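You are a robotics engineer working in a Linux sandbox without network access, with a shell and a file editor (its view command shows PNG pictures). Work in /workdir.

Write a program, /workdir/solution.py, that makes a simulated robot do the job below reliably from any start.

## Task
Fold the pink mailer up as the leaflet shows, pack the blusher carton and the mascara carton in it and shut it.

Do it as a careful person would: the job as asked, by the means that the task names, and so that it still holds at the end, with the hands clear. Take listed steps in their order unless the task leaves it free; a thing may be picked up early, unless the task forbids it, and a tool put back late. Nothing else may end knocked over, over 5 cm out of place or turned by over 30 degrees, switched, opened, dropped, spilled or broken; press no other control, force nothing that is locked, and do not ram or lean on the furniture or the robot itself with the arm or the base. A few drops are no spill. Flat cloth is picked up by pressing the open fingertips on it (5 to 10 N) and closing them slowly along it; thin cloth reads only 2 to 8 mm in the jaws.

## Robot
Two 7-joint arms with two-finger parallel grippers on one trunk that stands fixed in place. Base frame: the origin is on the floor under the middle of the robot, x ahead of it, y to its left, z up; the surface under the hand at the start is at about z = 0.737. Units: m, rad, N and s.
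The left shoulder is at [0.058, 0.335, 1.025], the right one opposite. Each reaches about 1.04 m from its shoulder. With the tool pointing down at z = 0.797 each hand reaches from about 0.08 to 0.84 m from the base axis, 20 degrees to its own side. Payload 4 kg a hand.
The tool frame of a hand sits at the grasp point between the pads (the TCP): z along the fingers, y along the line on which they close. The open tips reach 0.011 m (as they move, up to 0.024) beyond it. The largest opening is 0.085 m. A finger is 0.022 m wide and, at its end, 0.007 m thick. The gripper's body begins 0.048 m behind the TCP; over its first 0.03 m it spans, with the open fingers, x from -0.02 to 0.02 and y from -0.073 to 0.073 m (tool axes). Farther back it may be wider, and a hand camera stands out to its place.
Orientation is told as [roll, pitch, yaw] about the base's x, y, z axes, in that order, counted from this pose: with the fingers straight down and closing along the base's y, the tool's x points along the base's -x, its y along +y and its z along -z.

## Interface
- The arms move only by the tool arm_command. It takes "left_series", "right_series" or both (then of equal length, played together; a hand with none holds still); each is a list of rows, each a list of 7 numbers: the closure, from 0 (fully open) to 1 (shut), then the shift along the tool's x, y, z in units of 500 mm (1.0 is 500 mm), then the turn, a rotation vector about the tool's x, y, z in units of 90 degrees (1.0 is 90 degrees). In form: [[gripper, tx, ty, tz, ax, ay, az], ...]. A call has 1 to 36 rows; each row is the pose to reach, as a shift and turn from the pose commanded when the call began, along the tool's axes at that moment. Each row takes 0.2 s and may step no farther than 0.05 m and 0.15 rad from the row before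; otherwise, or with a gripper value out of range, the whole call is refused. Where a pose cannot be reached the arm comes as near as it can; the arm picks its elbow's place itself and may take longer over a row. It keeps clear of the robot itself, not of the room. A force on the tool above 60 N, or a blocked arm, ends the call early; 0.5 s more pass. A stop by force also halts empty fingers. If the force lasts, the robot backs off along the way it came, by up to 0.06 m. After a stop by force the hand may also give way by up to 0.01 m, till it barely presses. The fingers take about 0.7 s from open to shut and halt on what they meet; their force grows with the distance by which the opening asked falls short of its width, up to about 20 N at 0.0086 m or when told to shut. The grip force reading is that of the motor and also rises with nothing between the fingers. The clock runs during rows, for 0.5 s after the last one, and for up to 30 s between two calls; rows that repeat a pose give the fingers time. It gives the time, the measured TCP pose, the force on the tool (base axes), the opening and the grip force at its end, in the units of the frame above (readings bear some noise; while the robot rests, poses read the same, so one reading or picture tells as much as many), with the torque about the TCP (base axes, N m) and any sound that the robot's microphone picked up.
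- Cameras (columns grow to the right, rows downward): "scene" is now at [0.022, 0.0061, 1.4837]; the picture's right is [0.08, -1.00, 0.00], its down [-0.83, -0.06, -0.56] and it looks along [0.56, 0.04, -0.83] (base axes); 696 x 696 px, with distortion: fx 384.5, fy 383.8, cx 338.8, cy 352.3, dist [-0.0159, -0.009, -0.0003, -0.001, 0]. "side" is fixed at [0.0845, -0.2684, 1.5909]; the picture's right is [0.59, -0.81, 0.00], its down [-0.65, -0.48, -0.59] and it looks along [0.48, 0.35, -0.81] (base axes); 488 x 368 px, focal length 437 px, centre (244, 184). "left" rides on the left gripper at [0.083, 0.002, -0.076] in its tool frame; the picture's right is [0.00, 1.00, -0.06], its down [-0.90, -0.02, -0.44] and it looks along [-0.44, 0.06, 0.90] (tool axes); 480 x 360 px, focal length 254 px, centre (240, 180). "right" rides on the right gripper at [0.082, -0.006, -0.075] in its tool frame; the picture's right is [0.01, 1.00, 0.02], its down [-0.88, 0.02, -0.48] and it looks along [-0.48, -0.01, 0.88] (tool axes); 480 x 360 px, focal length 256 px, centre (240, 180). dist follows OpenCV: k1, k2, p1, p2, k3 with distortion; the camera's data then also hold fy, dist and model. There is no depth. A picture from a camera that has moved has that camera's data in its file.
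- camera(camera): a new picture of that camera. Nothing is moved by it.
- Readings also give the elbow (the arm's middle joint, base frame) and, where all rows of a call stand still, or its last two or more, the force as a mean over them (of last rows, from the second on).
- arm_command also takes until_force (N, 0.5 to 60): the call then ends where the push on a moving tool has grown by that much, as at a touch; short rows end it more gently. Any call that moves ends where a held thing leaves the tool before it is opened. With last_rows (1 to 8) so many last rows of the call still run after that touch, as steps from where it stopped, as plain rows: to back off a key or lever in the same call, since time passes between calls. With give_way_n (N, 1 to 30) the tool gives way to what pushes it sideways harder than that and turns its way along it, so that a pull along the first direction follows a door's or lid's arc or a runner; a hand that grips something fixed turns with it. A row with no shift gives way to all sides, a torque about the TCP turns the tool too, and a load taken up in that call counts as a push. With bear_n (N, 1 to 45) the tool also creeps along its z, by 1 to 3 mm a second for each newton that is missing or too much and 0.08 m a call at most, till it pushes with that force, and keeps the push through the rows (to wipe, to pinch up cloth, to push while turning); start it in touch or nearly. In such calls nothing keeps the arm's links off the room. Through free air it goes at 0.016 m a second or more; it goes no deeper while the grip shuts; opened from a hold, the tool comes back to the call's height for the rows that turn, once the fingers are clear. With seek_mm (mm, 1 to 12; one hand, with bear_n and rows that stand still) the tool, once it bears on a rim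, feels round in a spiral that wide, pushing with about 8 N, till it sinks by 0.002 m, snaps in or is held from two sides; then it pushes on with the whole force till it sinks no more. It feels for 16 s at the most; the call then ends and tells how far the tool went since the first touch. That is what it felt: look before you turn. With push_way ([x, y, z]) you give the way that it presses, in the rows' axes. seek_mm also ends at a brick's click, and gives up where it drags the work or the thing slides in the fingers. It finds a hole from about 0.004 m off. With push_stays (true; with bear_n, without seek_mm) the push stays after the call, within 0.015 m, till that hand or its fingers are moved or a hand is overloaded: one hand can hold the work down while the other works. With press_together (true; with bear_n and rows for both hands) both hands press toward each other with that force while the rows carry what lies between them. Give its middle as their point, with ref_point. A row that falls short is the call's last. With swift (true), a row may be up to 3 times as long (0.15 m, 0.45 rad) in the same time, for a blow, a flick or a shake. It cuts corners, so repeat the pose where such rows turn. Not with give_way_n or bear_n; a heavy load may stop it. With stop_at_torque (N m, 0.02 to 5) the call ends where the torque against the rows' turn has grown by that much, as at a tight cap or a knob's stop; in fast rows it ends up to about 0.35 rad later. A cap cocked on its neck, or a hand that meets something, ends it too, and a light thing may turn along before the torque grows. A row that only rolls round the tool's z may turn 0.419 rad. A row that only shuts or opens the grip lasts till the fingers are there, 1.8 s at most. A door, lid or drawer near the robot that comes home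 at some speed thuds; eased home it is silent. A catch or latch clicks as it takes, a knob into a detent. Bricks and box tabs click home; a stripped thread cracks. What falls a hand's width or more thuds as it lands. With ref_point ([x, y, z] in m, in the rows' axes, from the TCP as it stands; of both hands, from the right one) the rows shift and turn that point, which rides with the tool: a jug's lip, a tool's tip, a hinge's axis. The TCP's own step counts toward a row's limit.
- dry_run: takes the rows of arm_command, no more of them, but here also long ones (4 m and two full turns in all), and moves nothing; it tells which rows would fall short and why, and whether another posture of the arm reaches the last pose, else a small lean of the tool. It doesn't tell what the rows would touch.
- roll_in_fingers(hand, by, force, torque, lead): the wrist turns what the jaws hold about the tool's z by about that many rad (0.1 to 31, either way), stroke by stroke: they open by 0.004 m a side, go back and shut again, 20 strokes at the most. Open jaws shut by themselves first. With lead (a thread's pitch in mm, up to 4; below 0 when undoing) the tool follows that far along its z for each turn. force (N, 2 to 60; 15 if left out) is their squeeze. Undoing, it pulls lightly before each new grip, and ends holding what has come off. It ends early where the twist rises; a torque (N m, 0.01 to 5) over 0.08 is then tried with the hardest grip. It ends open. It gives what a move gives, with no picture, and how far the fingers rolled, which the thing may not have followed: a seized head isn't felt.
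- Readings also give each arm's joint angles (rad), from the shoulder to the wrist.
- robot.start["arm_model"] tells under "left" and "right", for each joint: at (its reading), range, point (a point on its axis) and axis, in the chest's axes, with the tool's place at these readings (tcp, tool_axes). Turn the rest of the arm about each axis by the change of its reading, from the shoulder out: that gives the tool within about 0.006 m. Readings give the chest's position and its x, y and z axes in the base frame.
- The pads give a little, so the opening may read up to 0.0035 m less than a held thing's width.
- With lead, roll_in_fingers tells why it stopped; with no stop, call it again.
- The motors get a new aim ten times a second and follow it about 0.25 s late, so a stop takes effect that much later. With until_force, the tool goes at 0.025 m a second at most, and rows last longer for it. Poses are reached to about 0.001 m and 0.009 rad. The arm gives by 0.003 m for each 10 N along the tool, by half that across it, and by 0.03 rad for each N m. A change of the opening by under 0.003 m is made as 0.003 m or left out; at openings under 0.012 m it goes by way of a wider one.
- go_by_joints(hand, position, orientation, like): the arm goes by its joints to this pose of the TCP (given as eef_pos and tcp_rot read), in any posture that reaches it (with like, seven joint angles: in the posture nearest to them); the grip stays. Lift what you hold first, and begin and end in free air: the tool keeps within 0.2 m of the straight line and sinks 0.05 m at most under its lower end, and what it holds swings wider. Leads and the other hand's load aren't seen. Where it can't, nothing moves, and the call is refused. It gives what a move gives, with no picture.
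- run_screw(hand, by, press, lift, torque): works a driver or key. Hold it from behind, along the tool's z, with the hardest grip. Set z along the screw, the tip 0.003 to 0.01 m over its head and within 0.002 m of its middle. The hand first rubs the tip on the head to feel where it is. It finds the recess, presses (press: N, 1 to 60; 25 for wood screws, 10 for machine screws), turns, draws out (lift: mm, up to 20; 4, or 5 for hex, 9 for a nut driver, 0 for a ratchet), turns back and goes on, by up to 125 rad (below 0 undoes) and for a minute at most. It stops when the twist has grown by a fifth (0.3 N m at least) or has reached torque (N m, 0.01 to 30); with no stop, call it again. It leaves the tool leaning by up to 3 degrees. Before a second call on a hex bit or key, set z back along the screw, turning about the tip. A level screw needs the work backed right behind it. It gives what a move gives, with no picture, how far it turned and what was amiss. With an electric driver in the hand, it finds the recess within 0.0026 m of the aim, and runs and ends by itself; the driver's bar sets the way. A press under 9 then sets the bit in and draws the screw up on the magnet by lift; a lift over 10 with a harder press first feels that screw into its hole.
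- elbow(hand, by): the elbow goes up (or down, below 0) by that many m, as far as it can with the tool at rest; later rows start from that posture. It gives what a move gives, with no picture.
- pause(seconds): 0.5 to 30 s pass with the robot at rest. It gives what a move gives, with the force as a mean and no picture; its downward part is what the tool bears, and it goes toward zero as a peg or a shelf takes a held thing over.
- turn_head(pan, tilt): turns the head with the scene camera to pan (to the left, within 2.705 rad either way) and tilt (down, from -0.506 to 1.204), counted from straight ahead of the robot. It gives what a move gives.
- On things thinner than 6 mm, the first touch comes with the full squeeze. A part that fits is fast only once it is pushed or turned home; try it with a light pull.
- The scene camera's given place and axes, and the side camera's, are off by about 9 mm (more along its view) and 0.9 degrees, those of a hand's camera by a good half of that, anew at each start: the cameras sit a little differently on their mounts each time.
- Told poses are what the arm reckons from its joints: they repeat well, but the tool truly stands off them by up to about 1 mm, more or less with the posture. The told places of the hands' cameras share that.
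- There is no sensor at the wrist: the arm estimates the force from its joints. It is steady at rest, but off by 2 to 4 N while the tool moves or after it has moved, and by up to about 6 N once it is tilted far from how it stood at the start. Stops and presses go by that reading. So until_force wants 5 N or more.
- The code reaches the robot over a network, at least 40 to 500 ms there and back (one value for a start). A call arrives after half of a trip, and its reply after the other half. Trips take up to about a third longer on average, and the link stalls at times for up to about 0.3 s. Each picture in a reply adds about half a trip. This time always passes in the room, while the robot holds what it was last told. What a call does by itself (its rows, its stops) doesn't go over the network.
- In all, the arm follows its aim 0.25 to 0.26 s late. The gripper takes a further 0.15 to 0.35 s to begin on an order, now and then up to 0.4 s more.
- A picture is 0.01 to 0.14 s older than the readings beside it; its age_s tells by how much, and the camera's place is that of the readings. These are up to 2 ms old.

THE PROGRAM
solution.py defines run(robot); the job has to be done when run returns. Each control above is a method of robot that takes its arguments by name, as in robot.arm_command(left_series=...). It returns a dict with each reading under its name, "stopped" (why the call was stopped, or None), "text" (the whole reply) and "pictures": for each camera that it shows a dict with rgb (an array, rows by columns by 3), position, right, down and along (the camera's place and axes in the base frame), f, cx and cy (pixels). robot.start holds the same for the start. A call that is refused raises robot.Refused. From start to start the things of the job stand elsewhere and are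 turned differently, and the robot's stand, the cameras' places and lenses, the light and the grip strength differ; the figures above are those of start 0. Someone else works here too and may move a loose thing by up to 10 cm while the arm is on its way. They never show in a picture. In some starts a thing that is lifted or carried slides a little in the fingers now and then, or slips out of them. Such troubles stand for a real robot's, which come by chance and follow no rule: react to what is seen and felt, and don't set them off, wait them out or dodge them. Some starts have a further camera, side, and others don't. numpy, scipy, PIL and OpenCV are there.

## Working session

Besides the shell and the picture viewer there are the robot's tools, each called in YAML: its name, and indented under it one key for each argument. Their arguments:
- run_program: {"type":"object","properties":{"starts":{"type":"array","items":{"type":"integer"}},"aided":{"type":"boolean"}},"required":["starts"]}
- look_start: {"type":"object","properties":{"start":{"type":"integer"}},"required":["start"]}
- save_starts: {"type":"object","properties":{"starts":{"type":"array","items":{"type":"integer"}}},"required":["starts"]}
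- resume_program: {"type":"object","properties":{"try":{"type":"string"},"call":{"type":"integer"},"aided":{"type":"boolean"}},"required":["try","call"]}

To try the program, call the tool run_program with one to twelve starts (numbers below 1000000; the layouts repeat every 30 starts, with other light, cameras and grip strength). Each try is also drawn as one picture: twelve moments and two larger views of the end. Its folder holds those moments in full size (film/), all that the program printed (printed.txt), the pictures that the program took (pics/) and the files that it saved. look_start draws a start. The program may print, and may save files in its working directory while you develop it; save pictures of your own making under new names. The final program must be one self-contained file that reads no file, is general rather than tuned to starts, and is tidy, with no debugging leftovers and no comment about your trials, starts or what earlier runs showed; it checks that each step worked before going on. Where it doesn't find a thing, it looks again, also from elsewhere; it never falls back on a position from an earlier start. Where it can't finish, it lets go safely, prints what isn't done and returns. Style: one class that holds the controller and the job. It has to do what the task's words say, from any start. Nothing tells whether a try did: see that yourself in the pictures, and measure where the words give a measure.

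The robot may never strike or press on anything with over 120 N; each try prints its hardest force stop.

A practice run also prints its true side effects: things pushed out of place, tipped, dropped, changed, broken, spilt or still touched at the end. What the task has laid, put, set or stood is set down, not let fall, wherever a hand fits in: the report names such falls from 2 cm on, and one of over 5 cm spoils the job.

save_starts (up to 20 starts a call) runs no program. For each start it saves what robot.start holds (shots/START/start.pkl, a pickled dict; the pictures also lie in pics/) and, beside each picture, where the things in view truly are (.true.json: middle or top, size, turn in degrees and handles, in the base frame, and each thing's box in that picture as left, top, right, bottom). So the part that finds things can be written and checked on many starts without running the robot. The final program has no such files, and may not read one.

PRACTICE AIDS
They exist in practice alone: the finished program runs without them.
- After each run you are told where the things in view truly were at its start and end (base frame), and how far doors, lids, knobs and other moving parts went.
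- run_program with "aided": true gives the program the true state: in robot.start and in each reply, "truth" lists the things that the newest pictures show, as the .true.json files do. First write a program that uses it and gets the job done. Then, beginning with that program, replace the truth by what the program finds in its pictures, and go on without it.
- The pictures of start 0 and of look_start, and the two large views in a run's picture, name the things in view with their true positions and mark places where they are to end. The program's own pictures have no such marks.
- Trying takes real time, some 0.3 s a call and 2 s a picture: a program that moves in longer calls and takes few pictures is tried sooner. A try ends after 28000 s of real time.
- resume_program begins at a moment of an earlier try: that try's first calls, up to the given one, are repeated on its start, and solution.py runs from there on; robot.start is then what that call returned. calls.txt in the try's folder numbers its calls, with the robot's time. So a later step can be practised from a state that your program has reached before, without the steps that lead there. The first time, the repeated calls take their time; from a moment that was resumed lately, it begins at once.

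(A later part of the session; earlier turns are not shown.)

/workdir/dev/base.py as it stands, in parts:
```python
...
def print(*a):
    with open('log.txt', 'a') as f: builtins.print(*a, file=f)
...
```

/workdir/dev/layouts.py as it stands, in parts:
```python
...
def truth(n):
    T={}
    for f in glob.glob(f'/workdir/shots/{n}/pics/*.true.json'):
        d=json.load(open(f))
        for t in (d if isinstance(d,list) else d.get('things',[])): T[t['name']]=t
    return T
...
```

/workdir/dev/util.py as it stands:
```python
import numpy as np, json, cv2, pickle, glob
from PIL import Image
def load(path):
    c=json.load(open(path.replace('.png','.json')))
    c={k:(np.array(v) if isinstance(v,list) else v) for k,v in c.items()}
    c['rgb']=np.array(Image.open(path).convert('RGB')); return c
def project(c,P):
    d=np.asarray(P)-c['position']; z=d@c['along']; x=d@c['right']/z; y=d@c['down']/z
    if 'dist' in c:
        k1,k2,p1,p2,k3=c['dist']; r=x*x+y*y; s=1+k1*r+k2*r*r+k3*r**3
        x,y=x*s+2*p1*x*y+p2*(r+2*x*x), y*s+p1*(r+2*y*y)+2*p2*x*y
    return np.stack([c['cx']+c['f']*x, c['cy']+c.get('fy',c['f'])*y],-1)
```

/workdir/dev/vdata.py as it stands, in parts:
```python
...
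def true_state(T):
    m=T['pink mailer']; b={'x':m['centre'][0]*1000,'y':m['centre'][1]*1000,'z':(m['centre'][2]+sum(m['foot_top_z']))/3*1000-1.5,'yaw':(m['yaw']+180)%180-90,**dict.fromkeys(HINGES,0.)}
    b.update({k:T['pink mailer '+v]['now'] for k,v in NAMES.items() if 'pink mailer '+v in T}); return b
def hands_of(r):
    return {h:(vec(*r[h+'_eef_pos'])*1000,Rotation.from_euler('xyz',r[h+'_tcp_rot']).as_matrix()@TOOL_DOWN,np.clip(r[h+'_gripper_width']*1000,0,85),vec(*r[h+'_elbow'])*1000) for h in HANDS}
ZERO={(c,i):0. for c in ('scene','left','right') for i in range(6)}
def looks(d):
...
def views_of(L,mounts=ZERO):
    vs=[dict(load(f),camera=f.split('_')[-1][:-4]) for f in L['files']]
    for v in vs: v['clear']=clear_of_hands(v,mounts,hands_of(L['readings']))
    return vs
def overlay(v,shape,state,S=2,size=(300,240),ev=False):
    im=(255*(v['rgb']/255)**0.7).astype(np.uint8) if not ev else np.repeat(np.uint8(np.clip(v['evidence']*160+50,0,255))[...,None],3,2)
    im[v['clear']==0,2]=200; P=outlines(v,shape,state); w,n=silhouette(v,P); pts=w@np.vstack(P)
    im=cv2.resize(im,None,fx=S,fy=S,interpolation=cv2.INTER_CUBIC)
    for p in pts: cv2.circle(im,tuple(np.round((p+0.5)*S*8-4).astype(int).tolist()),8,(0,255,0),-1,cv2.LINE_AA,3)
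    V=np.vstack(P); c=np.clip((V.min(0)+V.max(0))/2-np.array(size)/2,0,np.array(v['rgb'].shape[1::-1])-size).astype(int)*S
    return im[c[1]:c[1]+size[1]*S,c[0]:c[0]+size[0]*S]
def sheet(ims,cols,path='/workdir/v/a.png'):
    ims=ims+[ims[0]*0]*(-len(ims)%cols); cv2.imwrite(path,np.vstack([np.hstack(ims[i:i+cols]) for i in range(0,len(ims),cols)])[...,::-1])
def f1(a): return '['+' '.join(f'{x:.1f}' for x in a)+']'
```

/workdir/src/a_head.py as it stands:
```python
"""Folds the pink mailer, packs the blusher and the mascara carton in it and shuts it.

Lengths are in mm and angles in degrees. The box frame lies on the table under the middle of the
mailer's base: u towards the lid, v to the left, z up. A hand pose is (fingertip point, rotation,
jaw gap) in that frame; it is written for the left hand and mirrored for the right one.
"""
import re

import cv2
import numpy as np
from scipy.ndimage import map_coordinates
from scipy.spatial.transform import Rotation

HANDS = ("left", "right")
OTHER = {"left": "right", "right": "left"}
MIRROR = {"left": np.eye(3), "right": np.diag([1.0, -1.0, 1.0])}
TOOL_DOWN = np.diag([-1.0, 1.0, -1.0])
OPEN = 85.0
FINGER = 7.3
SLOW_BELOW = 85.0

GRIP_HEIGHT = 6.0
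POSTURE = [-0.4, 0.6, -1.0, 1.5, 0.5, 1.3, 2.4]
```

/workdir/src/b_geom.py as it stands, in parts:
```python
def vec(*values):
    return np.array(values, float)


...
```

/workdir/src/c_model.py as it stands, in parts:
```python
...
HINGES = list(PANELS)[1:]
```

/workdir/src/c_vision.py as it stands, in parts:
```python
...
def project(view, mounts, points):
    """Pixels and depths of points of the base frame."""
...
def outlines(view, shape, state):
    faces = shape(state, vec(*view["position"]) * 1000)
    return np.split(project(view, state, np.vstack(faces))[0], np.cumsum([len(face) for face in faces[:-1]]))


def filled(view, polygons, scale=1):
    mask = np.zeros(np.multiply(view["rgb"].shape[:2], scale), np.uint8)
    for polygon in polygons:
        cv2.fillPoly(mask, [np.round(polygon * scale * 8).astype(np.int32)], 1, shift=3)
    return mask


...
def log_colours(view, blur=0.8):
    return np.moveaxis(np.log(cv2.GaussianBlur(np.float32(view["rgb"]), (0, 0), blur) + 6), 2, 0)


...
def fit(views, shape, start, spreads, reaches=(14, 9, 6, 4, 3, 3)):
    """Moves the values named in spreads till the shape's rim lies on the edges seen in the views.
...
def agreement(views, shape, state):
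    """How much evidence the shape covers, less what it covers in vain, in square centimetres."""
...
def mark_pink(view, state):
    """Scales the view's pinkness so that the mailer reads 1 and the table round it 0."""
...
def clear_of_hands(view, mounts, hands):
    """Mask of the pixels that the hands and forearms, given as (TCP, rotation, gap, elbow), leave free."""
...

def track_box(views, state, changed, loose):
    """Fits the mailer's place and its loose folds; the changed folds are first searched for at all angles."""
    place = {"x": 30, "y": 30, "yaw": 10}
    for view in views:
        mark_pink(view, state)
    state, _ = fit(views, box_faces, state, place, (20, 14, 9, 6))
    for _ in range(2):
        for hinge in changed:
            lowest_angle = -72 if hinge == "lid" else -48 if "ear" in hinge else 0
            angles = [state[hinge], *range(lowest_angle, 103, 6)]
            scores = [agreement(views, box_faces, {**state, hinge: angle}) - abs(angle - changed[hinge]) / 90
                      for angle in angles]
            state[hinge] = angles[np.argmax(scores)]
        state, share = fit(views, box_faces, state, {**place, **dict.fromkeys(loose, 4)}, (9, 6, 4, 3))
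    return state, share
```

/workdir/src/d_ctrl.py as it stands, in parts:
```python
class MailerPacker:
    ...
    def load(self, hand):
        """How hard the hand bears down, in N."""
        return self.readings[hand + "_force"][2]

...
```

View /workdir/v/a.png

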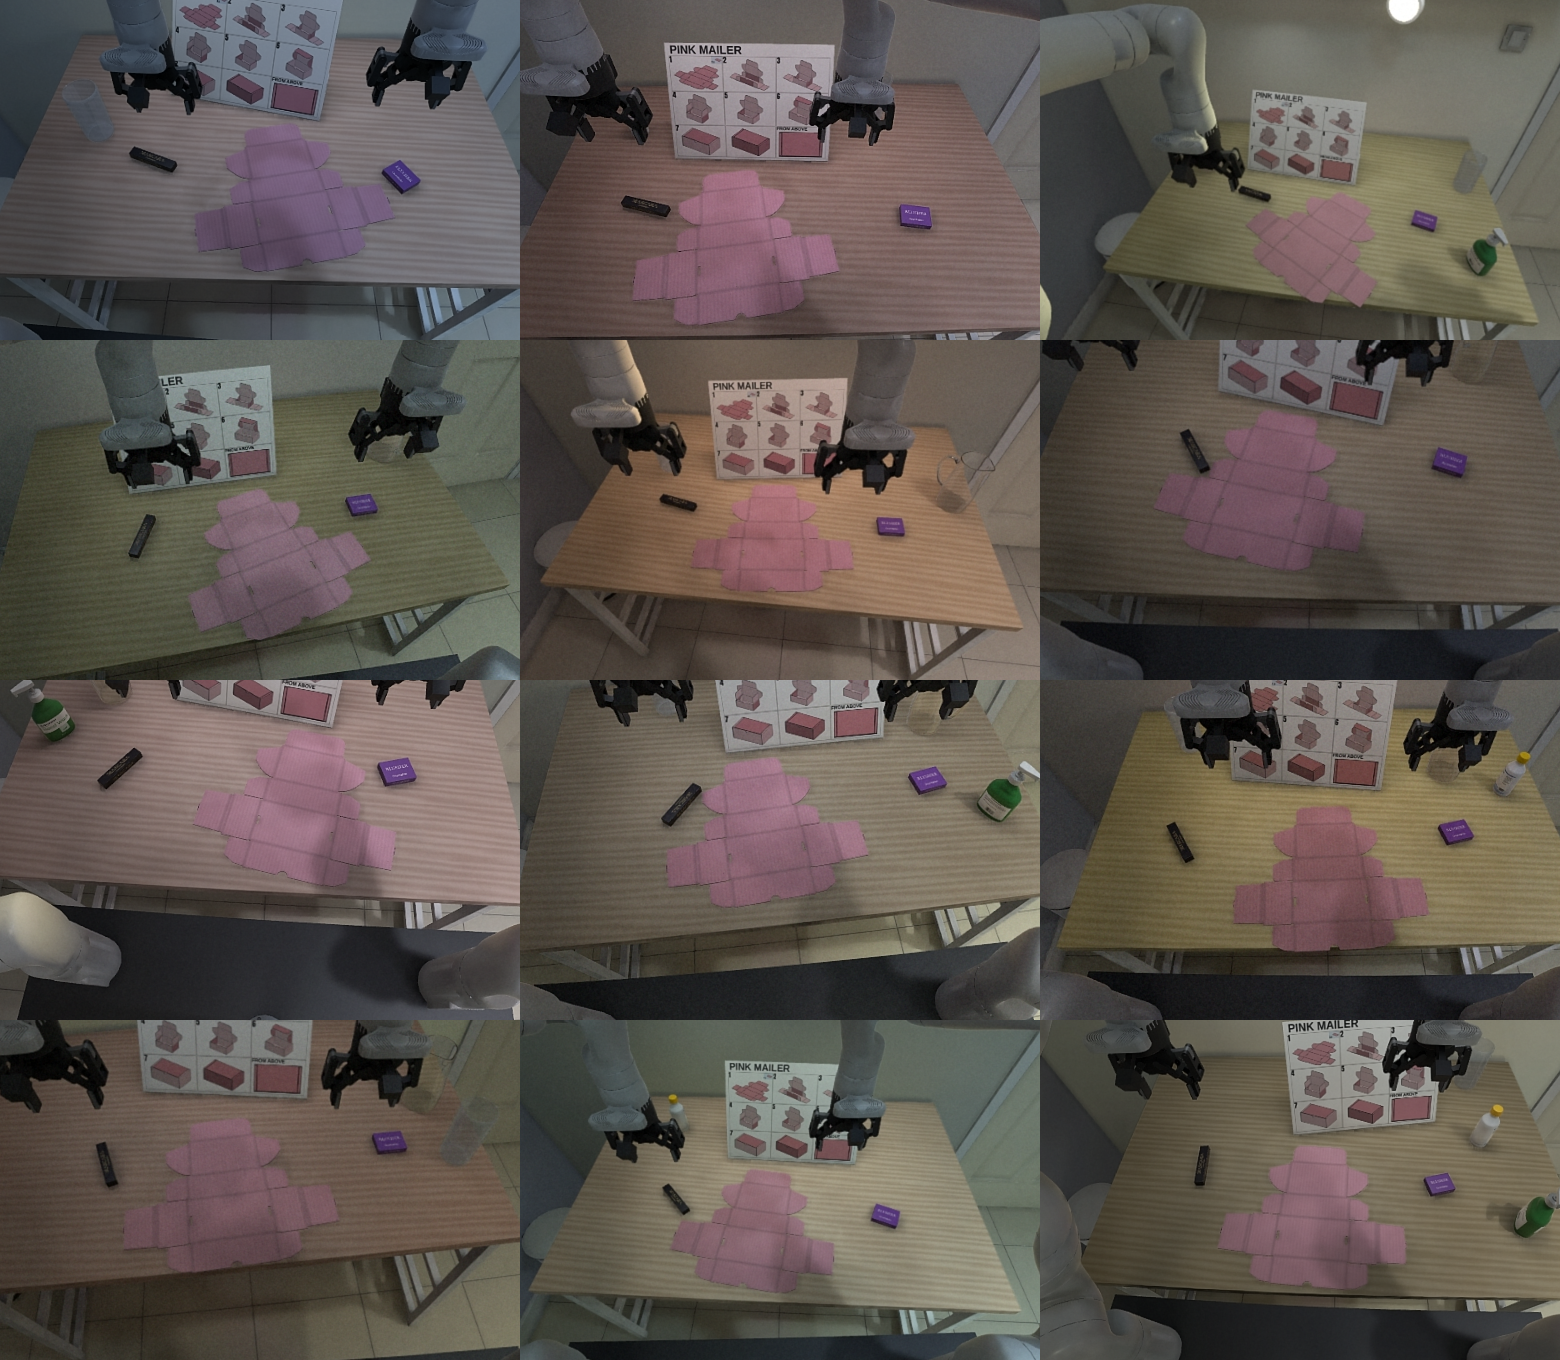

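```bash
cd /workdir && cat dev/coll.py dev/coll_steps.py dev/mock.py dev/layouts.py && python dev/layouts.py | cut -c1-200
```

```text
"""Reach and clearance of the job's steps on the mock."""
import sys,glob; sys.path.insert(0,'/workdir/dev')
from mock import *
from model import gripper_parts, prism
from scipy.spatial import ConvexHull
from functools import lru_cache
exec(''.join(open(f).read() for f in sorted(glob.glob('/workdir/src/[a-h]_*.py'))))
MailerPacker.confirm_box=lambda s,*a:None; MailerPacker.note=lambda s,*a:None; MailerPacker.look_at_carton=lambda s,*a:None; MailerPacker.look=lambda s,*a,**k:None
PN=['pad','follower','link','coupler']*2+['body','wrist','camera','plug','bulge']
@lru_cache(None)
def hulls(g):
    parts=gripper_parts(g); t=-tip_reach(g)
    parts[9]=prism([(46*cosd(a),46*sind(a)) for a in range(0,360,30)],t-125,t-350)
    parts[8]=prism([(37*cosd(a),37*sind(a)) for a in range(0,360,30)],t-85,t-125)+[np.array([(x,y,t-65) for x in (-25,25) for y in (-25,25)])]
    for x0,x1,y,z0,z1 in ((-58,-35,17,-108,-134),(40,80,45,-138,-168)): parts.append(prism([(x0,-y),(x1,-y),(x1,y),(x0,y)],t+z0,t+z1))
    V=[np.vstack(p) for p in parts]
    return [ConvexHull(v).equations for v in V],np.vstack([v[ConvexHull(v).vertices] for v in V])
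def frames_of(b):
    T={}
    for k,(par,p,ax,_) in PANELS.items():
        if par is None: T[k]=np.eye(3),np.zeros(3); continue
        R=turned(ax,b[k]); Rp,tp=T[par]; T[k]=Rp@R,Rp@(p-R@p)+tp
    return T
@lru_cache(None)
def grid(k):
    o=PANELS[k][3]; pts=[a+(b-a)*t for a,b in zip(o,np.roll(o,-1,0)) for t in np.arange(0,1,5/max(5,np.linalg.norm(b-a)))]
    pts+=[(u,v) for u in np.arange(o[:,0].min(),o[:,0].max(),7) for v in np.arange(o[:,1].min(),o[:,1].max(),7) if cv2.pointPolygonTest(o.astype(np.float32),(u,v),False)>0]
    return np.c_[np.array(pts),np.full(len(pts),1.5)]
def clearance(c,m,tag,skip,box,limit=6):
    T=frames_of(box); ks=[k for k in PANELS if k!='base' and abs(T[k][0][2,2])<0.98 or 'top' in k and box[k]]
    out={}; last={}
    for t,h,p,R,g,q in m.trace:
        if t!=tag: continue
        g=int(round(g*1000)); A=yawed(box['yaw']); tip=A.T@(p*1000+R[:,2]*tip_reach(g)-(box['x'],box['y'],box['z'])); R=A.T@R; H,V=hulls(g)
        W=V@R.T+tip; out['maxu']=max(out.get('maxu',0),W[W[:,2]<260,0].max(initial=0)); out['maxv']=max(out.get('maxv',0),abs(W[W[:,2]<200,1]).max(initial=0))
        for k in ks:
            if any(s in h+':'+k for s in skip): continue
            Q=(grid(k)@T[k][0].T+T[k][1]-tip)@R
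            for n,E in zip(PN,H):
                d=(Q@E[:,:3].T+E[:,3]).max(1).min()-1.5
                key=f'{h[0]}.{n}/{k}'
                if d<min(limit,out.get(key,(99,))[0]): out[key]=(d,tip)
    return ' '.join(f"{k}={v:.0f}" if k[:3]=='max' else f"\n     {k}:{v[0]:.0f}@{v[1].round().astype(int).tolist()}" for k,v in out.items())
def trial(x,y,yaw=0,lid=-20,only=None,coll=False,lid2=-33):
    m=Mock(0); c=MailerPacker(m); c.box.update(x=x,y=y,yaw=yaw,z=745); n='left'; f='right'
    c.cartons={'mascara':dict(x=x+150,y=300,yaw=40,length=120,width=24,height=18),'blusher':dict(x=x+170,y=-300,yaw=20,length=74,width=57,height=17)}
    exec(open('/workdir/dev/coll_steps.py').read(),env:=dict(globals(),c=c,m=m,n=n,f=f,lid=lid,lid2=lid2))
    for k in HANDS:
        p,R,g=c.to_base(k,pose((0,190,190),tool(35),0))
        c.call('go_by_joints',hand=k,position=p/1000,orientation=Rot.from_matrix(R@R0).as_euler('xyz'),like=[-0.8,0.7,-1.3,1.9,0.6,0.7,2.3])
    c.adopt_measured()
    for name,fn,skip,after in env['STEPS']:
        if not only or name in only:
            m.tag=name; fn(); m.tag=name+'>'; c.withdraw()
            if coll: print(name,clearance(c,m,name,skip,c.box),'| out',clearance(c,m,name+'>',[],dict(c.box,**after)))
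        c.box.update(after)
    return f"{x,y,yaw,lid} t={m.t:.0f} "+' '.join(f"{t}/{h[0]}:{e*1000:.0f}j{at}" for (t,h),(e,at) in m.err.items())
def ears(h): c.hold_base(OTHER[h]); c.fold_ear(h,-1); c.fold_ear(h,1)
def sq(h): c.hold_base(OTHER[h]); c.square_wall(h,1); c.square_wall(h,-1)
def thick(t,fn,*a):
    m.thick=t; fn(*a); m.thick=0.003
def side(h,hold): thick(0.009,hold,OTHER[h]); c.raise_side_wall(h); c.roll_inner_wall(h)
def flap(h):
    o=c.set_gap; c.set_gap=lambda hh,g:(o(hh,g),3 if hh==h else 9)[1]; c.fold_flap(h); c.set_gap=o
def masc(): c.pick_carton('left','mascara'); c.place_carton('left','mascara',0); c.push_back('left',-17,22)
def blush(): c.pick_carton('right','blusher'); c.place_carton('right','blusher',-11)
def done(h): return {h+' outer':90,h+' top':90,h+' inner':90,'front':89,'back':89}
STEPS=[('back',lambda:c.fold_back_wall(n),[],dict(back=86,lid=lid)),
('front',lambda:c.fold_front_wall(f),[],dict(front=84)),
('ears1',lambda:ears(n),[f'{n}:{n} front ear',f'{n}:{n} back ear'],{n+' front ear':90,n+' back ear':90}),
('ears2',lambda:ears(f),[f'{f}:{f} front ear',f'{f}:{f} back ear'],{f+' front ear':90,f+' back ear':90}),
('sq',lambda:sq(n),[f'{n}:{n} front ear',f'{n}:{n} back ear'],{}),
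('side1',lambda:side(f,c.hold_base),[f'{f}:{f} front ear',f'{f}:{f} back ear'],done(f)),
('side2',lambda:side(n,c.hold_side_wall),['ear',f'{f}:{f}'],done(n)),
('raise',lambda:thick(0.009,c.raise_lid,n),[f'{f}:{f} {k}' for k in 'oitfb'],dict(lid=-13)),
('wing1',lambda:c.fold_wing(n),[f'{n}:{n} wing',f'{f}:lid',f'{f}:flap'],{n+' wing':93}),
('wing2',lambda:c.fold_wing(f),[f'{f}:{f} wing',f'{n}:lid',f'{n}:flap'],{f+' wing':93}),
('flap',lambda:flap(n),[f'{f}:{f} {k}' for k in ('o','i','t','f','b')]+[f'{n}:lid',f'{n}:flap',f'{n}:left wing',f'{n}:right wing'],dict(flap=50,lid=lid2)),
('masc',lambda:thick(0.024,masc),[],{}),('blush',lambda:thick(0.074,blush),[],{}),
('tuck',lambda:c.tuck_lid(n),[f'{f}:{f} {k}' for k in ('o','i','t','f','b')]+[f'{n}:lid',f'{n}:flap',f'{n}:left wing',f'{n}:right wing'],dict(flap=90,lid=90))]
"""Kinematic stand-in for the robot."""
import sys; sys.path.insert(0,'/workdir/dev')
from kin import *
R0=np.diag([-1.,1,-1])
class Mock:
    class Refused(Exception): pass
    def __init__(s,n=0):
        st=pickle.load(open(f'/workdir/shots/{n}/start.pkl','rb'))
        s.arm={h:Arm(h,st) for h in ('left','right')}; s.q={h:np.array(st[h+'_joint angles']) for h in s.arm}
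        s.cmd={h:s.arm[h].fk(s.q[h])[:2] for h in s.arm}; s.g={h:0.085 for h in s.arm}; s.t=0; s.err={}; s.tag=''; s.trace=[]
        s.start=dict(st,**s.reply())
    def reply(s):
        r={'stopped':None,'text':'','t':s.t}
        for h in s.arm:
            p,R=s.cmd[h]; r[h+'_eef_pos']=p; r[h+'_tcp_rot']=Rot.from_matrix(R@R0).as_euler('xyz'); r[h+'_force']=[0,0,20]
            r[h+'_gripper_width']=max(s.g[h],s.__dict__.get('thick',0.003)); r[h+'_joint angles']=s.q[h]; r[h+'_elbow']=s.arm[h].fk(s.q[h])[2][3]
        return r
    def arm_command(s,**k):
        for h in s.arm:
            rows=k.get(h+'_series')
            if not rows: continue
            assert len(rows)<=36
            p0,Ra=s.cmd[h]; pl,Rl=p0,Ra
            for r in rows:
                p=p0+Ra@np.array(r[1:4])*0.5; R=Ra@Rot.from_rotvec(np.array(r[4:])*np.pi/2).as_matrix()
                assert np.linalg.norm(p-pl)<=0.05 and Rot.from_matrix(Rl.T@R).magnitude()<=0.15,(s.tag,np.linalg.norm(p-pl),Rot.from_matrix(Rl.T@R).magnitude())
                if np.linalg.norm(p-pl)>1e-6 or not np.allclose(R,Rl):
                    s.q[h],e=s.arm[h].ik(s.q[h],p,R,it=12)
                    if e>0.001:
                        at=''.join(str(i+1) for i in range(7) if min(abs(s.q[h][i]-s.arm[h].lim[i]))<0.12)
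                        if e>s.err.get((s.tag,h),(0,))[0]: s.err[s.tag,h]=(e,at)
                pl,Rl=p,R; s.g[h]=0.085*(1-r[0]); s.trace.append((s.tag,h,p,R,s.g[h],s.q[h]))
            s.cmd[h]=(p,R); n=len(rows)
        s.t+=0.2*n+0.7
        return s.reply()
    def pause(s,seconds): s.t+=seconds; return s.reply()
    def go_by_joints(s,hand,position,orientation,like=None):
        R=Rot.from_euler('xyz',orientation).as_matrix()@R0
        s.q[hand],e=s.arm[hand].ik(np.array(like,float),np.array(position),R,it=60); s.cmd[hand]=(np.array(position),R); s.t+=2
        return s.reply()
import json,glob,numpy as np
def truth(n):
    T={}
    for f in glob.glob(f'/workdir/shots/{n}/pics/*.true.json'):
        d=json.load(open(f))
        for t in (d if isinstance(d,list) else d.get('things',[])): T[t['name']]=t
    return T
if __name__=='__main__':
  for n in range(20):
    T=truth(n); m=T['pink mailer']; c=np.array(m['centre'])*1000; a=np.radians(m['yaw']+90); R=np.array([[np.cos(a),np.sin(a)],[-np.sin(a),np.cos(a)]])
    print(n,c[:2],round(m['yaw']+90),m['size'][:2],*[f"{k[:5]}{(np.array(t['centre'][:2])*1000-c[:2]).round().astype(int).tolist()}"+(f"{(np.array(t['size'])*1000).astype(int).tolist()}" if n<8 or 'cart' not in k else '') for k,t in T.items() if 'mailer' not in k])
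0 [434. -45.] 15 [0.176, 0.103] blush[119, -250][71, 55, 18] masca[128, 349][120, 24, 18] ribbe[210, 508][77, 75, 150]
1 [374. 126.] 14 [0.176, 0.103] blush[161, -407][70, 54, 16] masca[132, 249][120, 24, 18]
2 [543.  98.] -31 [0.176, 0.103] blush[161, -368][75, 58, 17] masca[208, 218][120, 24, 18] soap [16, -506][78, 50, 165]
3 [ 385. -130.] 17 [0.176, 0.103] blush[182, -248][71, 55, 17] masca[150, 334][120, 24, 18]
4 [515.  35.] 0 [0.176, 0.103] blush[96, -344][73, 56, 16] masca[183, 300][120, 24, 18]
5 [404. 111.] -12 [0.176, 0.103] blush[126, -421][68, 53, 17] masca[147, 157][120, 24, 18]
6 [369. -38.] -11 [0.176, 0.103] blush[160, -236][75, 58, 18] masca[130, 418][120, 24, 18]
7 [413.   0.] 5 [0.176, 0.103] blush[163, -409][75, 58, 17] masca[143, 193][120, 24, 18]
8 [331. -46.] 3 [0.176, 0.103] blush[186, -327] masca[152, 374]
9 [461.  49.] 6 [0.176, 0.103] blush[175, -368] masca[148, 280] ribbe[137, -516][77, 75, 150]
10 [396.  54.] -11 [0.176, 0.103] blush[83, -383] masca[159, 232]
11 [321.  32.] -3 [0.176, 0.103] blush[154, -323] masca[194, 308]
12 [462.  17.] 20 [0.176, 0.103] blush[150, -280] masca[89, 291]
13 [393. -61.] -18 [0.176, 0.103] blush[243, -196] masca[198, 364]
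14 [435. -13.] 19 [0.176, 0.103] blush[151, -248] masca[156, 293]
15 [478.  52.] 25 [0.176, 0.103] blush[186, -389] masca[189, 258]
16 [380.  98.] 31 [0.176, 0.103] blush[200, -306] masca[174, 288]
17 [433.  64.] 3 [0.176, 0.103] blush[137, -342] masca[146, 198]
18 [404. -59.] -2 [0.176, 0.103] blush[189, -301] masca[97, 371]
19 [492.  48.] -15 [0.176, 0.103] blush[95, -340] masca[214, 279]
```

```bash
cd /workdir && for s in 16 8 2; do grep -v 'look.*  |off \[-\?[01] -\?[01] -\?0\]$' runs/034_start$s/log.txt | cut -c1-170; echo; done
```

```text
#10 t25 look view0  |off [0 0 31]
#14 t30 look view1  |off [0 0 31]
#18 t35 look view2  |off [0 0 31]
#23 t44 pressed L[-4 122 2] g0.0/30 f[1 2 19] R[-6 120 2] g0.0/30 f[-4 0 14]  |off [0 0 0]
#25 t48 slid L[-4 119 3] g0.0/30 f[-5 5 17] R[-7 121 3] g0.0/30 f[7 -4 11]  |off [3 4 5]
dz -0.6861824309479516
#30 t52 look slide  |off [3 4 4]
#49 t112 look back B=88 LID=-27 lBE=-30 rBE=-30 |off [-1 1 1]
#54 t120 pressed L[-5 121 3] g0.0/30 f[-1 4 20] R[-6 121 3] g0.0/30 f[-2 2 20]  |off [0 0 0]
#56 t123 slid L[-3 121 3] g0.0/30 f[-5 2 15] R[-4 120 3] g0.0/30 f[-6 1 14]  |off [-1 0 1]
#61 t126 look out  |off [-1 0 1]
#78 t180 look front F=90 B=84 lFE=-24 rFE=-24 |off [2 -1 2]
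#94 t215 look ears1 F=82 lFE=86 lBE=84 |off [-1 0 0]
#110 t252 look ears2 rFE=87 rBE=84 |off [0 0 0]
#117 t268 sq B=89 |off [0 1 0]
#122 t279 sq F=91 |off [1 1 0]
#137 t314 raised rBE=89 rO=85 rT=45 rI=28 |off [1 0 0]
   ! 144 ['heard: click']
#149 t339 look side1 rO=90 rT=94 rI=85 |off [0 -1 0]
#161 t373 raised lFE=89 lBE=89 lO=86 lT=45 lI=21 |off [0 1 0]
   ! 168 ['heard: click']
#174 t400 look side2 lO=90 lT=94 lI=85 |off [0 0 0]
#188 t433 look wing1 LID=-30 lW=93 |off [0 1 0]
#202 t465 look wing2 rW=93 |off [0 -1 0]
#218 t500 look flap LID=-34 T=48 |off [0 1 0]
#225 t516 picked L[176 323 7] g23.6/9 f[1 -1 3]  |off [0 0 0]
#226 t522 carried L[1 1 80] g23.6/9 f[2 -2 1]  |off [0 0 0]
#227 t525 down L[-0 2 10] g23.6/9 f[2 -1 6]  |off [0 0 0]
 mascara[0 0 13]y-90t0 blusher[171 -273 10]y-89t0
#236 t541 look mascara  |off [2 0 0]
 mascara[32 -1 13]y-90t0 blusher[169 -273 10]y-89t0
#247 t557 picked R[168 273 4] g64.1/6 f[1 0 3]  |off [0 0 0]
#248 t563 carried R[-8 1 80] g64.1/6 f[1 -1 2]  |off [0 0 0]
#249 t567 down R[-9 1 8] g64.1/6 f[-0 0 2]  |off [0 0 0]
 mascara[32 -1 13]y-90t0 blusher[-8 -1 13]y-90t0
#270 t606 look tuck LID=92 T=88 |off [-15 2 6]
 mascara[33 -0 13]y-90t0 blusher[-8 0 13]y-90t0 clicks 2

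#10 t10 look view0  |off [0 0 3]
#14 t14 look view1  |off [0 0 3]
#18 t17 look view2  |off [0 0 3]
#23 t24 pressed L[-5 121 2] g0.0/27 f[-2 3 17] R[-6 119 2] g0.0/27 f[-1 1 16]  |off [0 0 0]
#25 t27 slid L[-5 120 3] g0.0/27 f[-9 -1 15] R[-5 119 3] g0.0/27 f[5 0 12]  |off [1 -1 0]
dz -1.28580071218812
#49 t86 look back B=88 LID=-29 lBE=-30 rBE=-30 |off [-1 0 0]
#54 t92 pressed L[-5 121 3] g0.0/28 f[-1 4 18] R[-7 118 3] g0.0/27 f[-3 3 22]  |off [0 0 0]
#56 t96 slid L[-3 119 3] g0.0/27 f[-6 2 12] R[-3 119 3] g0.0/26 f[-5 -2 13]  |off [-1 -1 0]
#61 t100 look out  |off [-2 -1 0]
#78 t149 look front F=90 B=85 lFE=-24 rFE=-24 |off [2 1 -2]
#94 t182 look ears1 F=83 B=80 rFE=87 rBE=86 |off [0 0 0]
#110 t217 look ears2 lFE=84 lBE=85 |off [0 0 0]
#117 t231 sq B=89 |off [1 0 0]
#122 t240 sq F=91 |off [1 0 0]
#137 t273 raised F=88 lBE=89 lO=84 lT=45 lI=28 |off [1 0 0]
   ! 144 ['heard: click']
#149 t296 look side1 lFE=89 lO=90 lT=94 lI=85 |off [1 1 0]
#161 t326 raised rBE=89 rO=83 rT=42 rI=28 |off [0 1 0]
   ! 168 ['heard: click']
#174 t353 look side2 rO=90 rT=94 rI=85 |off [-1 1 0]
#188 t384 look wing1 LID=-32 rW=92 |off [1 0 0]
#202 t414 look wing2 lW=92 |off [0 0 0]
#218 t446 look flap LID=-36 T=47 |off [1 0 0]
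#225 t457 picked L[74 374 6] g23.5/9 f[-0 2 -1]  |off [0 0 0]
#226 t463 carried L[0 1 79] g23.5/9 f[0 0 -1]  |off [0 0 0]
#227 t466 down L[0 2 9] g23.5/8 f[-1 2 2]  |off [0 0 0]
 mascara[0 0 13]y90t0 blusher[130 -327 9]y-74t0
#236 t481 look mascara  |off [3 0 0]
 mascara[32 0 13]y90t0 blusher[127 -327 9]y-74t0
#247 t497 picked R[126 326 5] g71.6/6 f[-0 1 1]  |off [0 0 0]
   ! 248 ['stopped in row 11 (right hand): the held thing left the tool; the commanded pose is now the measured one']
FAILED blusher the blusher slipped out of the fingers
#248 t500 at L[0 191 190] g0.0/29 f[1 -1 -3] R[54 265 20] g69.3/0 f[-1 -0 0]  |off [0 0 0]

#10 t24 look view0  |off [0 0 -31]
#14 t29 look view1  |off [0 0 -31]
#18 t33 look view2  |off [0 0 -31]
#23 t41 pressed L[-5 122 3] g0.0/21 f[-3 0 11] R[-3 119 3] g0.0/21 f[-2 3 11]  |off [0 0 0]
#25 t45 slid L[-8 118 3] g0.0/25 f[4 2 8] R[-5 121 3] g0.0/21 f[1 -4 6]  |off [6 14 -12]
dz -0.2855341149609103
#30 t49 look slide  |off [6 14 -12]
#49 t108 look back B=86 LID=-25 lBE=-22 rBE=-22 |off [-1 1 0]
#54 t115 pressed L[-4 121 3] g0.0/21 f[-4 1 14] R[-3 120 3] g0.0/21 f[-2 3 11]  |off [0 0 0]
#56 t118 slid L[-8 120 3] g0.0/21 f[5 1 8] R[-3 119 3] g0.0/21 f[-3 -3 7]  |off [0 -1 -6]
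#61 t122 look out  |off [0 -1 -6]
#78 t173 look front F=88 B=82 lFE=-13 rFE=-13 |off [4 -1 2]
#94 t210 look ears1 F=82 B=78 lFE=84 lBE=85 |off [1 0 0]
#110 t248 look ears2 B=74 rFE=84 rBE=87 |off [0 0 0]
#117 t264 sq B=86 |off [0 0 0]
#122 t273 sq F=88 |off [0 0 0]
#137 t308 raised rO=82 rT=45 rI=39 |off [1 1 0]
   ! 144 ['heard: click']
#149 t332 look side1 F=86 rFE=89 rBE=89 rO=90 rT=88 rI=91 |off [1 0 0]
#161 t366 raised F=88 lFE=89 lBE=89 lO=84 lT=45 lI=27 |off [2 -2 0]
   ! 168 ['heard: click']
#174 t394 look side2 lO=90 lT=94 lI=86 |off [1 1 0]
   ! 175 ['right hand out of reach, approached as far as the arm can: row 14 (row 14: joint 4, 6 at its end (1 is at the ']
FAILED wing1 ply = getattr(self.robot, control)(**arguments)
           ~~~~~~~~~~~~^^
Refused: row 1 steps farther than a row can; nothing moved

#175 t399 at L[-0 189 189] g0.0/24 f[0 1 0] R[123 150 211] g50.3/0 f[0 2 -1]  |off [0 0 0]
```

```bash
cd /workdir && python - <<'E'
import re
s=open('src/c_vision.py').read()
s=s[:s.index('def track_box')]+'''def track_box(views, state, folds):
    """Fits the mailer's place and folds after an attempt at the given ones, which may have gone wrong."""
    def likeliest(options):
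        return max(options, key=lambda option: agreement(views, box_faces, option)
                   - sum(abs(option[hinge] - angle) for hinge, angle in folds.items()) / 90)

    def settled(guess, spreads, reaches):
        guess, share = fit(views, box_faces, guess, spreads, reaches)
        return {**guess, **{hinge: min(guess[hinge], 91) for hinge in ("front", "back", "lid")}}, share

    stages = [{hinge: state[hinge] + (angle - state[hinge]) * part for hinge, angle in folds.items()}
              for part in np.linspace(1, 0, 11 if folds else 1)]
    for view in views:
        mark_pink(view, {**state, **folds})
    for reaches in ((20, 14, 9, 6), (9, 6)):
        state, _ = settled(likeliest([{**state, **stage} for stage in stages]), PLACE, reaches)
    for _ in range(2):
        for hinge in folds:
            angles = range(-72, 91, 6) if hinge == "lid" else range(-48, 91, 6) if "ear" in hinge else range(0, 91, 6)
            state = likeliest([state] + [{**state, hinge: angle} for angle in angles])
        loose = ["lid", "flap", "left wing", "right wing"]
        if max(state["left outer"], state["right outer"]) < 75:
            loose += ["back"] + [hinge for hinge in HINGES if "ear" in hinge]
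        state, share = settled(state, {**PLACE, **dict.fromkeys(loose, 4)}, (9, 6, 4, 3))
    return state, share


def carton_tint(view, name):
    """Blackness for the mascara, purpleness for the blusher."""
    red, green, blue = log_colours(view)
    return -np.maximum(red, blue) if name == "mascara" else 2 * blue - green - red


def locate_carton(view, state, name):
    """The patch on the table that is most like the carton in colour and size, or None."""
    xs, ys = np.meshgrid(np.arange(200, 950, 2.0), np.arange(-700, 700, 2.0))
    pixels, _ = project(view, state, np.c_[xs.ravel(), ys.ravel(), np.full(xs.size, state["z"] + 14)])
    pixels = np.float32(pixels.reshape(*xs.shape, 2))
    tint = cv2.remap(carton_tint(view, name), pixels, None, cv2.INTER_LINEAR, borderMode=cv2.BORDER_REPLICATE)
    contrast = cv2.morphologyEx(cv2.blur(tint, (3, 3)), cv2.MORPH_TOPHAT, np.ones((45, 45), np.uint8))
    contrast = cv2.morphologyEx(contrast, cv2.MORPH_CLOSE, np.ones((5, 5), np.uint8))
    contrast *= cv2.remap(view["clear"], pixels, None, cv2.INTER_NEAREST)
    length, width, height = CARTONS[name]
    best, least = None, 4.0
    for level in vec(0.5, 0.7, 0.9, 1.2) * (1 if name == "mascara" else 1.3):
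        for contour in cv2.findContours(np.uint8(contrast > level), cv2.RETR_EXTERNAL, cv2.CHAIN_APPROX_SIMPLE)[0]:
            (column, row), sides, yaw = cv2.minAreaRect(contour)
            fullness = cv2.contourArea(contour) / max(np.prod(sides), 1)
            misfit = ((2 * max(sides) - length - 8) / 18) ** 2 + ((2 * min(sides) - width - 10) / 12) ** 2 \\
                + ((1 - fullness) / 0.25) ** 2 + 0.8 / level
            if misfit < least:
                least = misfit
                best = {"x": xs[0, 0] + 2 * column, "y": ys[0, 0] + 2 * row, "z": state["z"],
                        "yaw": yaw + (90 if sides[1] > sides[0] else 0),
                        "length": length, "width": width, "height": height}
    return best


def measure_carton(view, state, name):
    """Finds the carton in a view and fits its place and size; None where it is not clearly seen."""
    carton = locate_carton(view, state, name)
    if carton is None:
        return None
    state = {**state, **carton}
    tint, mask = carton_tint(view, name), filled(view, outlines(view, carton_faces, state))
    size = np.sqrt(mask.sum())
    around = cv2.dilate(mask, np.ones((int(size / 2) | 1,) * 2, np.uint8)) & ~mask & view["clear"]
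    if not around.any():
        return None
    low, high = np.median(tint[around > 0]), np.median(tint[mask > 0])
    view["evidence"] = (tint - low) / max(high - low, 0.3)
    spreads = {"x": 20, "y": 20, "yaw": 20, "length": 5, "width": 4, "height": 2}
    state, share = fit([view], carton_faces, state, spreads, np.maximum(3, np.round(size / vec(5, 7, 10, 15, 25, 25))))
    return {key: state[key] for key in carton} if share > 0.6 else None

'''
open('src/c_vision.py','w').write(s)
s=open('src/a_head.py').read()
s=s.replace('''SLOW_BELOW = 85.0

GRIP''','''SLOW_BELOW = 85.0
GRIP''').rstrip()+'''
CAMERAS = ("scene",) + HANDS
CARTONS = {"mascara": (120.0, 24.0, 18.0), "blusher": (71.0, 55.0, 17.0)}
PLACE = {"x": 30, "y": 30, "yaw": 10}

'''
open('src/a_head.py','w').write(s)
E
cat > dev/t_carton.py <<'E'
import sys; sys.path.insert(0,'/workdir/dev')
from vdata import *
from layouts import truth
def err(c,t):
    if c is None: return 'None'
    return f1([c['x']-t['centre'][0]*1000,c['y']-t['centre'][1]*1000,(c['yaw']-t['yaw']+90)%180-90,c['length']-t['size'][0]*1000,c['width']-t['size'][1]*1000,c['height']-t['size'][2]*1000])
for n in range(20):
    T=truth(n); st=pickle.load(open(f'/workdir/shots/{n}/start.pkl','rb')); v=dict(st['pictures']['scene'],camera='scene'); v['clear']=clear_of_hands(v,ZERO,hands_of(st))
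    s={**ZERO,**true_state(T)}; t=time.time()
    print(n,*[err(measure_carton(v,s,k),T[k+' carton']) for k in CARTONS],f'{time.time()-t:.1f}')
ims=[]
for d in sorted(glob.glob('/workdir/runs/034*')):
    s=pickle.load(open(f'/workdir/v/cal_{d.split("/")[-1]}.pkl','rb')); print(d)
    for l in looks(d):
        if l['tag'] not in ('ready','mascara','blusher'): continue
        for v in views_of(l,s):
            C={k:measure_carton(v,s,k) for k in CARTONS}
            print(' ',l['tag'],l['n'],v['camera'],*[err(C[k],l['T'][k+' carton']) for k in CARTONS])
            if len(l['files'])==1 and C[l['tag']]: ims.append(overlay(v,carton_faces,{**s,**C[l['tag']]},1,(400,340)))
sheet(ims,4)
E
python dev/t_carton.py
```

```text
0 [-24.0 -5.6 0.4 -3.8 -1.8 -0.4] [-17.9 11.9 1.2 -3.7 -4.6 -2.0] 0.1
1 [-13.9 37.6 1.0 0.9 0.0 0.1] [-6.1 15.6 0.6 0.0 -1.1 0.6] 0.1
2 [-9.3 5.9 -2.0 -1.3 -2.5 -0.4] [-13.4 17.1 -0.3 -3.4 -5.6 -0.6] 0.1
3 [-10.7 1.5 -0.1 -1.4 -1.1 -0.2] [-5.1 0.2 0.3 -2.0 -2.4 -0.5] 0.1
4 [-15.2 -15.0 0.2 -3.1 -1.9 -0.5] [-4.2 -12.6 0.2 -3.7 -3.6 0.5] 0.1
5 [20.8 11.4 -0.1 -0.6 -0.4 -0.1] [19.8 6.9 -1.0 0.6 -2.6 -1.0] 0.1
6 [-9.9 -3.3 -0.6 -3.3 -1.9 -0.5] [-12.6 6.0 -0.5 -5.0 -4.5 -1.4] 0.1
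7 [9.5 15.1 0.3 -1.0 -1.3 -0.2] [12.2 15.5 0.8 -4.4 -3.9 -0.3] 0.1
8 [17.6 8.0 -0.3 0.0 -0.3 0.0] [16.0 -8.6 0.2 -3.1 -2.6 -0.4] 0.1
9 [-1.7 9.0 0.2 -1.9 -2.4 -0.4] [4.3 8.1 0.0 -2.0 -2.8 -0.2] 0.1
10 [24.3 -0.1 -0.2 -0.8 -0.6 -0.1] [22.1 -9.6 -1.0 -0.3 -2.7 -0.5] 0.1
11 [4.4 -4.9 0.2 -0.2 -2.2 -0.2] [6.6 -22.8 0.9 1.3 0.9 -0.7] 0.1
12 [-15.7 -5.6 -0.2 -1.7 -1.5 -0.3] [-17.5 -8.3 0.2 -1.3 -3.1 -1.7] 0.1
13 [8.6 17.6 -1.0 -0.4 -1.1 -0.2] [2.7 8.4 -0.9 -2.1 -3.9 -1.6] 0.1
14 [3.2 17.3 -0.3 -0.2 -1.1 -0.2] [0.4 12.7 0.5 0.6 0.3 0.6] 0.1
15 [8.9 8.5 -1.1 -0.2 -0.9 -0.1] [4.2 9.7 0.1 -5.3 -4.2 -1.3] 0.1
16 [1.6 -6.2 0.5 -1.8 -1.5 -0.3] [3.0 -3.6 -1.0 0.6 2.4 -0.7] 0.1
17 [15.5 16.3 1.4 0.2 -0.8 -0.1] [21.9 5.6 0.4 -2.9 -3.1 1.1] 0.1
18 [7.2 -5.2 1.3 -1.8 -1.7 -0.3] [15.7 -5.6 0.4 -4.7 -2.4 -0.3] 0.1
19 [32.0 -9.6 -0.9 -0.4 -1.2 -0.1] [26.0 -15.2 -1.2 0.5 -2.0 0.3] 0.1
/workdir/runs/034_start13
  ready 4 scene [-0.3 0.1 -0.3 -2.3 -1.7 -0.4] [2.8 -0.3 -0.2 -2.6 -4.3 -1.7]
  ready 4 left [-0.4 0.0 -0.0 -1.7 -1.1 -0.2] None
  ready 4 right None [2.3 -0.5 -0.1 -0.6 -3.9 -1.5]
/workdir/runs/034_start16
  ready 4 scene [-0.0 -1.8 0.4 -1.7 -1.4 -0.3] [0.8 0.8 -1.2 0.5 2.4 -0.7]
  ready 4 left None None
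  ready 4 right None [2.6 -0.1 -0.1 1.1 -1.1 -1.2]
  mascara 220 left [0.8 1.3 -0.0 -3.0 -0.7 -0.6] None
  mascara 231 left [1.0 1.2 0.2 -0.7 -0.5 -0.3] None
  mascara 236 left None None
  mascara 238 scene [4.8 1.3 0.1 -0.8 -0.5 -0.1] None
  mascara 238 left [8.7 -34.7 2.2 -0.2 -3.7 -0.5] None
  mascara 238 right [8.3 34.5 -0.1 -0.4 1.6 0.1] [2.1 0.6 -0.0 0.1 -0.1 -0.8]
  blusher 242 right None [0.6 1.2 0.0 -0.4 -0.6 0.3]
  blusher 253 right None [6.1 1.5 0.0 2.7 -0.5 -2.5]
  blusher 255 scene None [8.0 0.9 -0.4 3.4 3.4 -0.3]
  blusher 255 left None [4.7 -8.8 -1.3 -3.3 2.1 -1.8]
  blusher 255 right None [3.9 6.7 0.6 -1.5 2.1 -1.5]
/workdir/runs/034_start2
  ready 4 scene [-0.8 -0.2 -1.3 -2.1 -2.2 -0.4] [4.3 1.3 0.3 -2.0 -5.1 -0.4]
  ready 4 left [-0.9 0.6 -0.4 -2.4 -1.8 -0.5] [2.2 -1.2 0.7 -3.4 -5.8 -0.8]
  ready 4 right None [4.7 -0.1 0.4 -2.6 -5.4 -0.6]
/workdir/runs/034_start8
  ready 4 scene [1.0 1.4 -0.3 -1.4 -0.7 -0.2] [-1.2 -0.7 0.3 -4.2 -3.4 -0.6]
  ready 4 left None None
  ready 4 right None [-0.5 0.0 -0.0 -1.5 -2.7 -0.2]
  mascara 220 left [1.4 1.3 -0.3 -1.8 -0.1 -0.9] None
  mascara 231 left [-0.1 2.9 -0.1 0.0 -0.2 -0.1] None
  mascara 236 left None None
  mascara 238 scene None None
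  mascara 238 left None None
  mascara 238 right [11.3 33.7 -1.4 -0.1 2.6 0.0] None
  blusher 242 right None [0.5 0.0 0.3 -1.0 -2.0 0.9]
  blusher 249 scene [3.5 0.1 -0.5 -0.8 0.4 0.1] None
```

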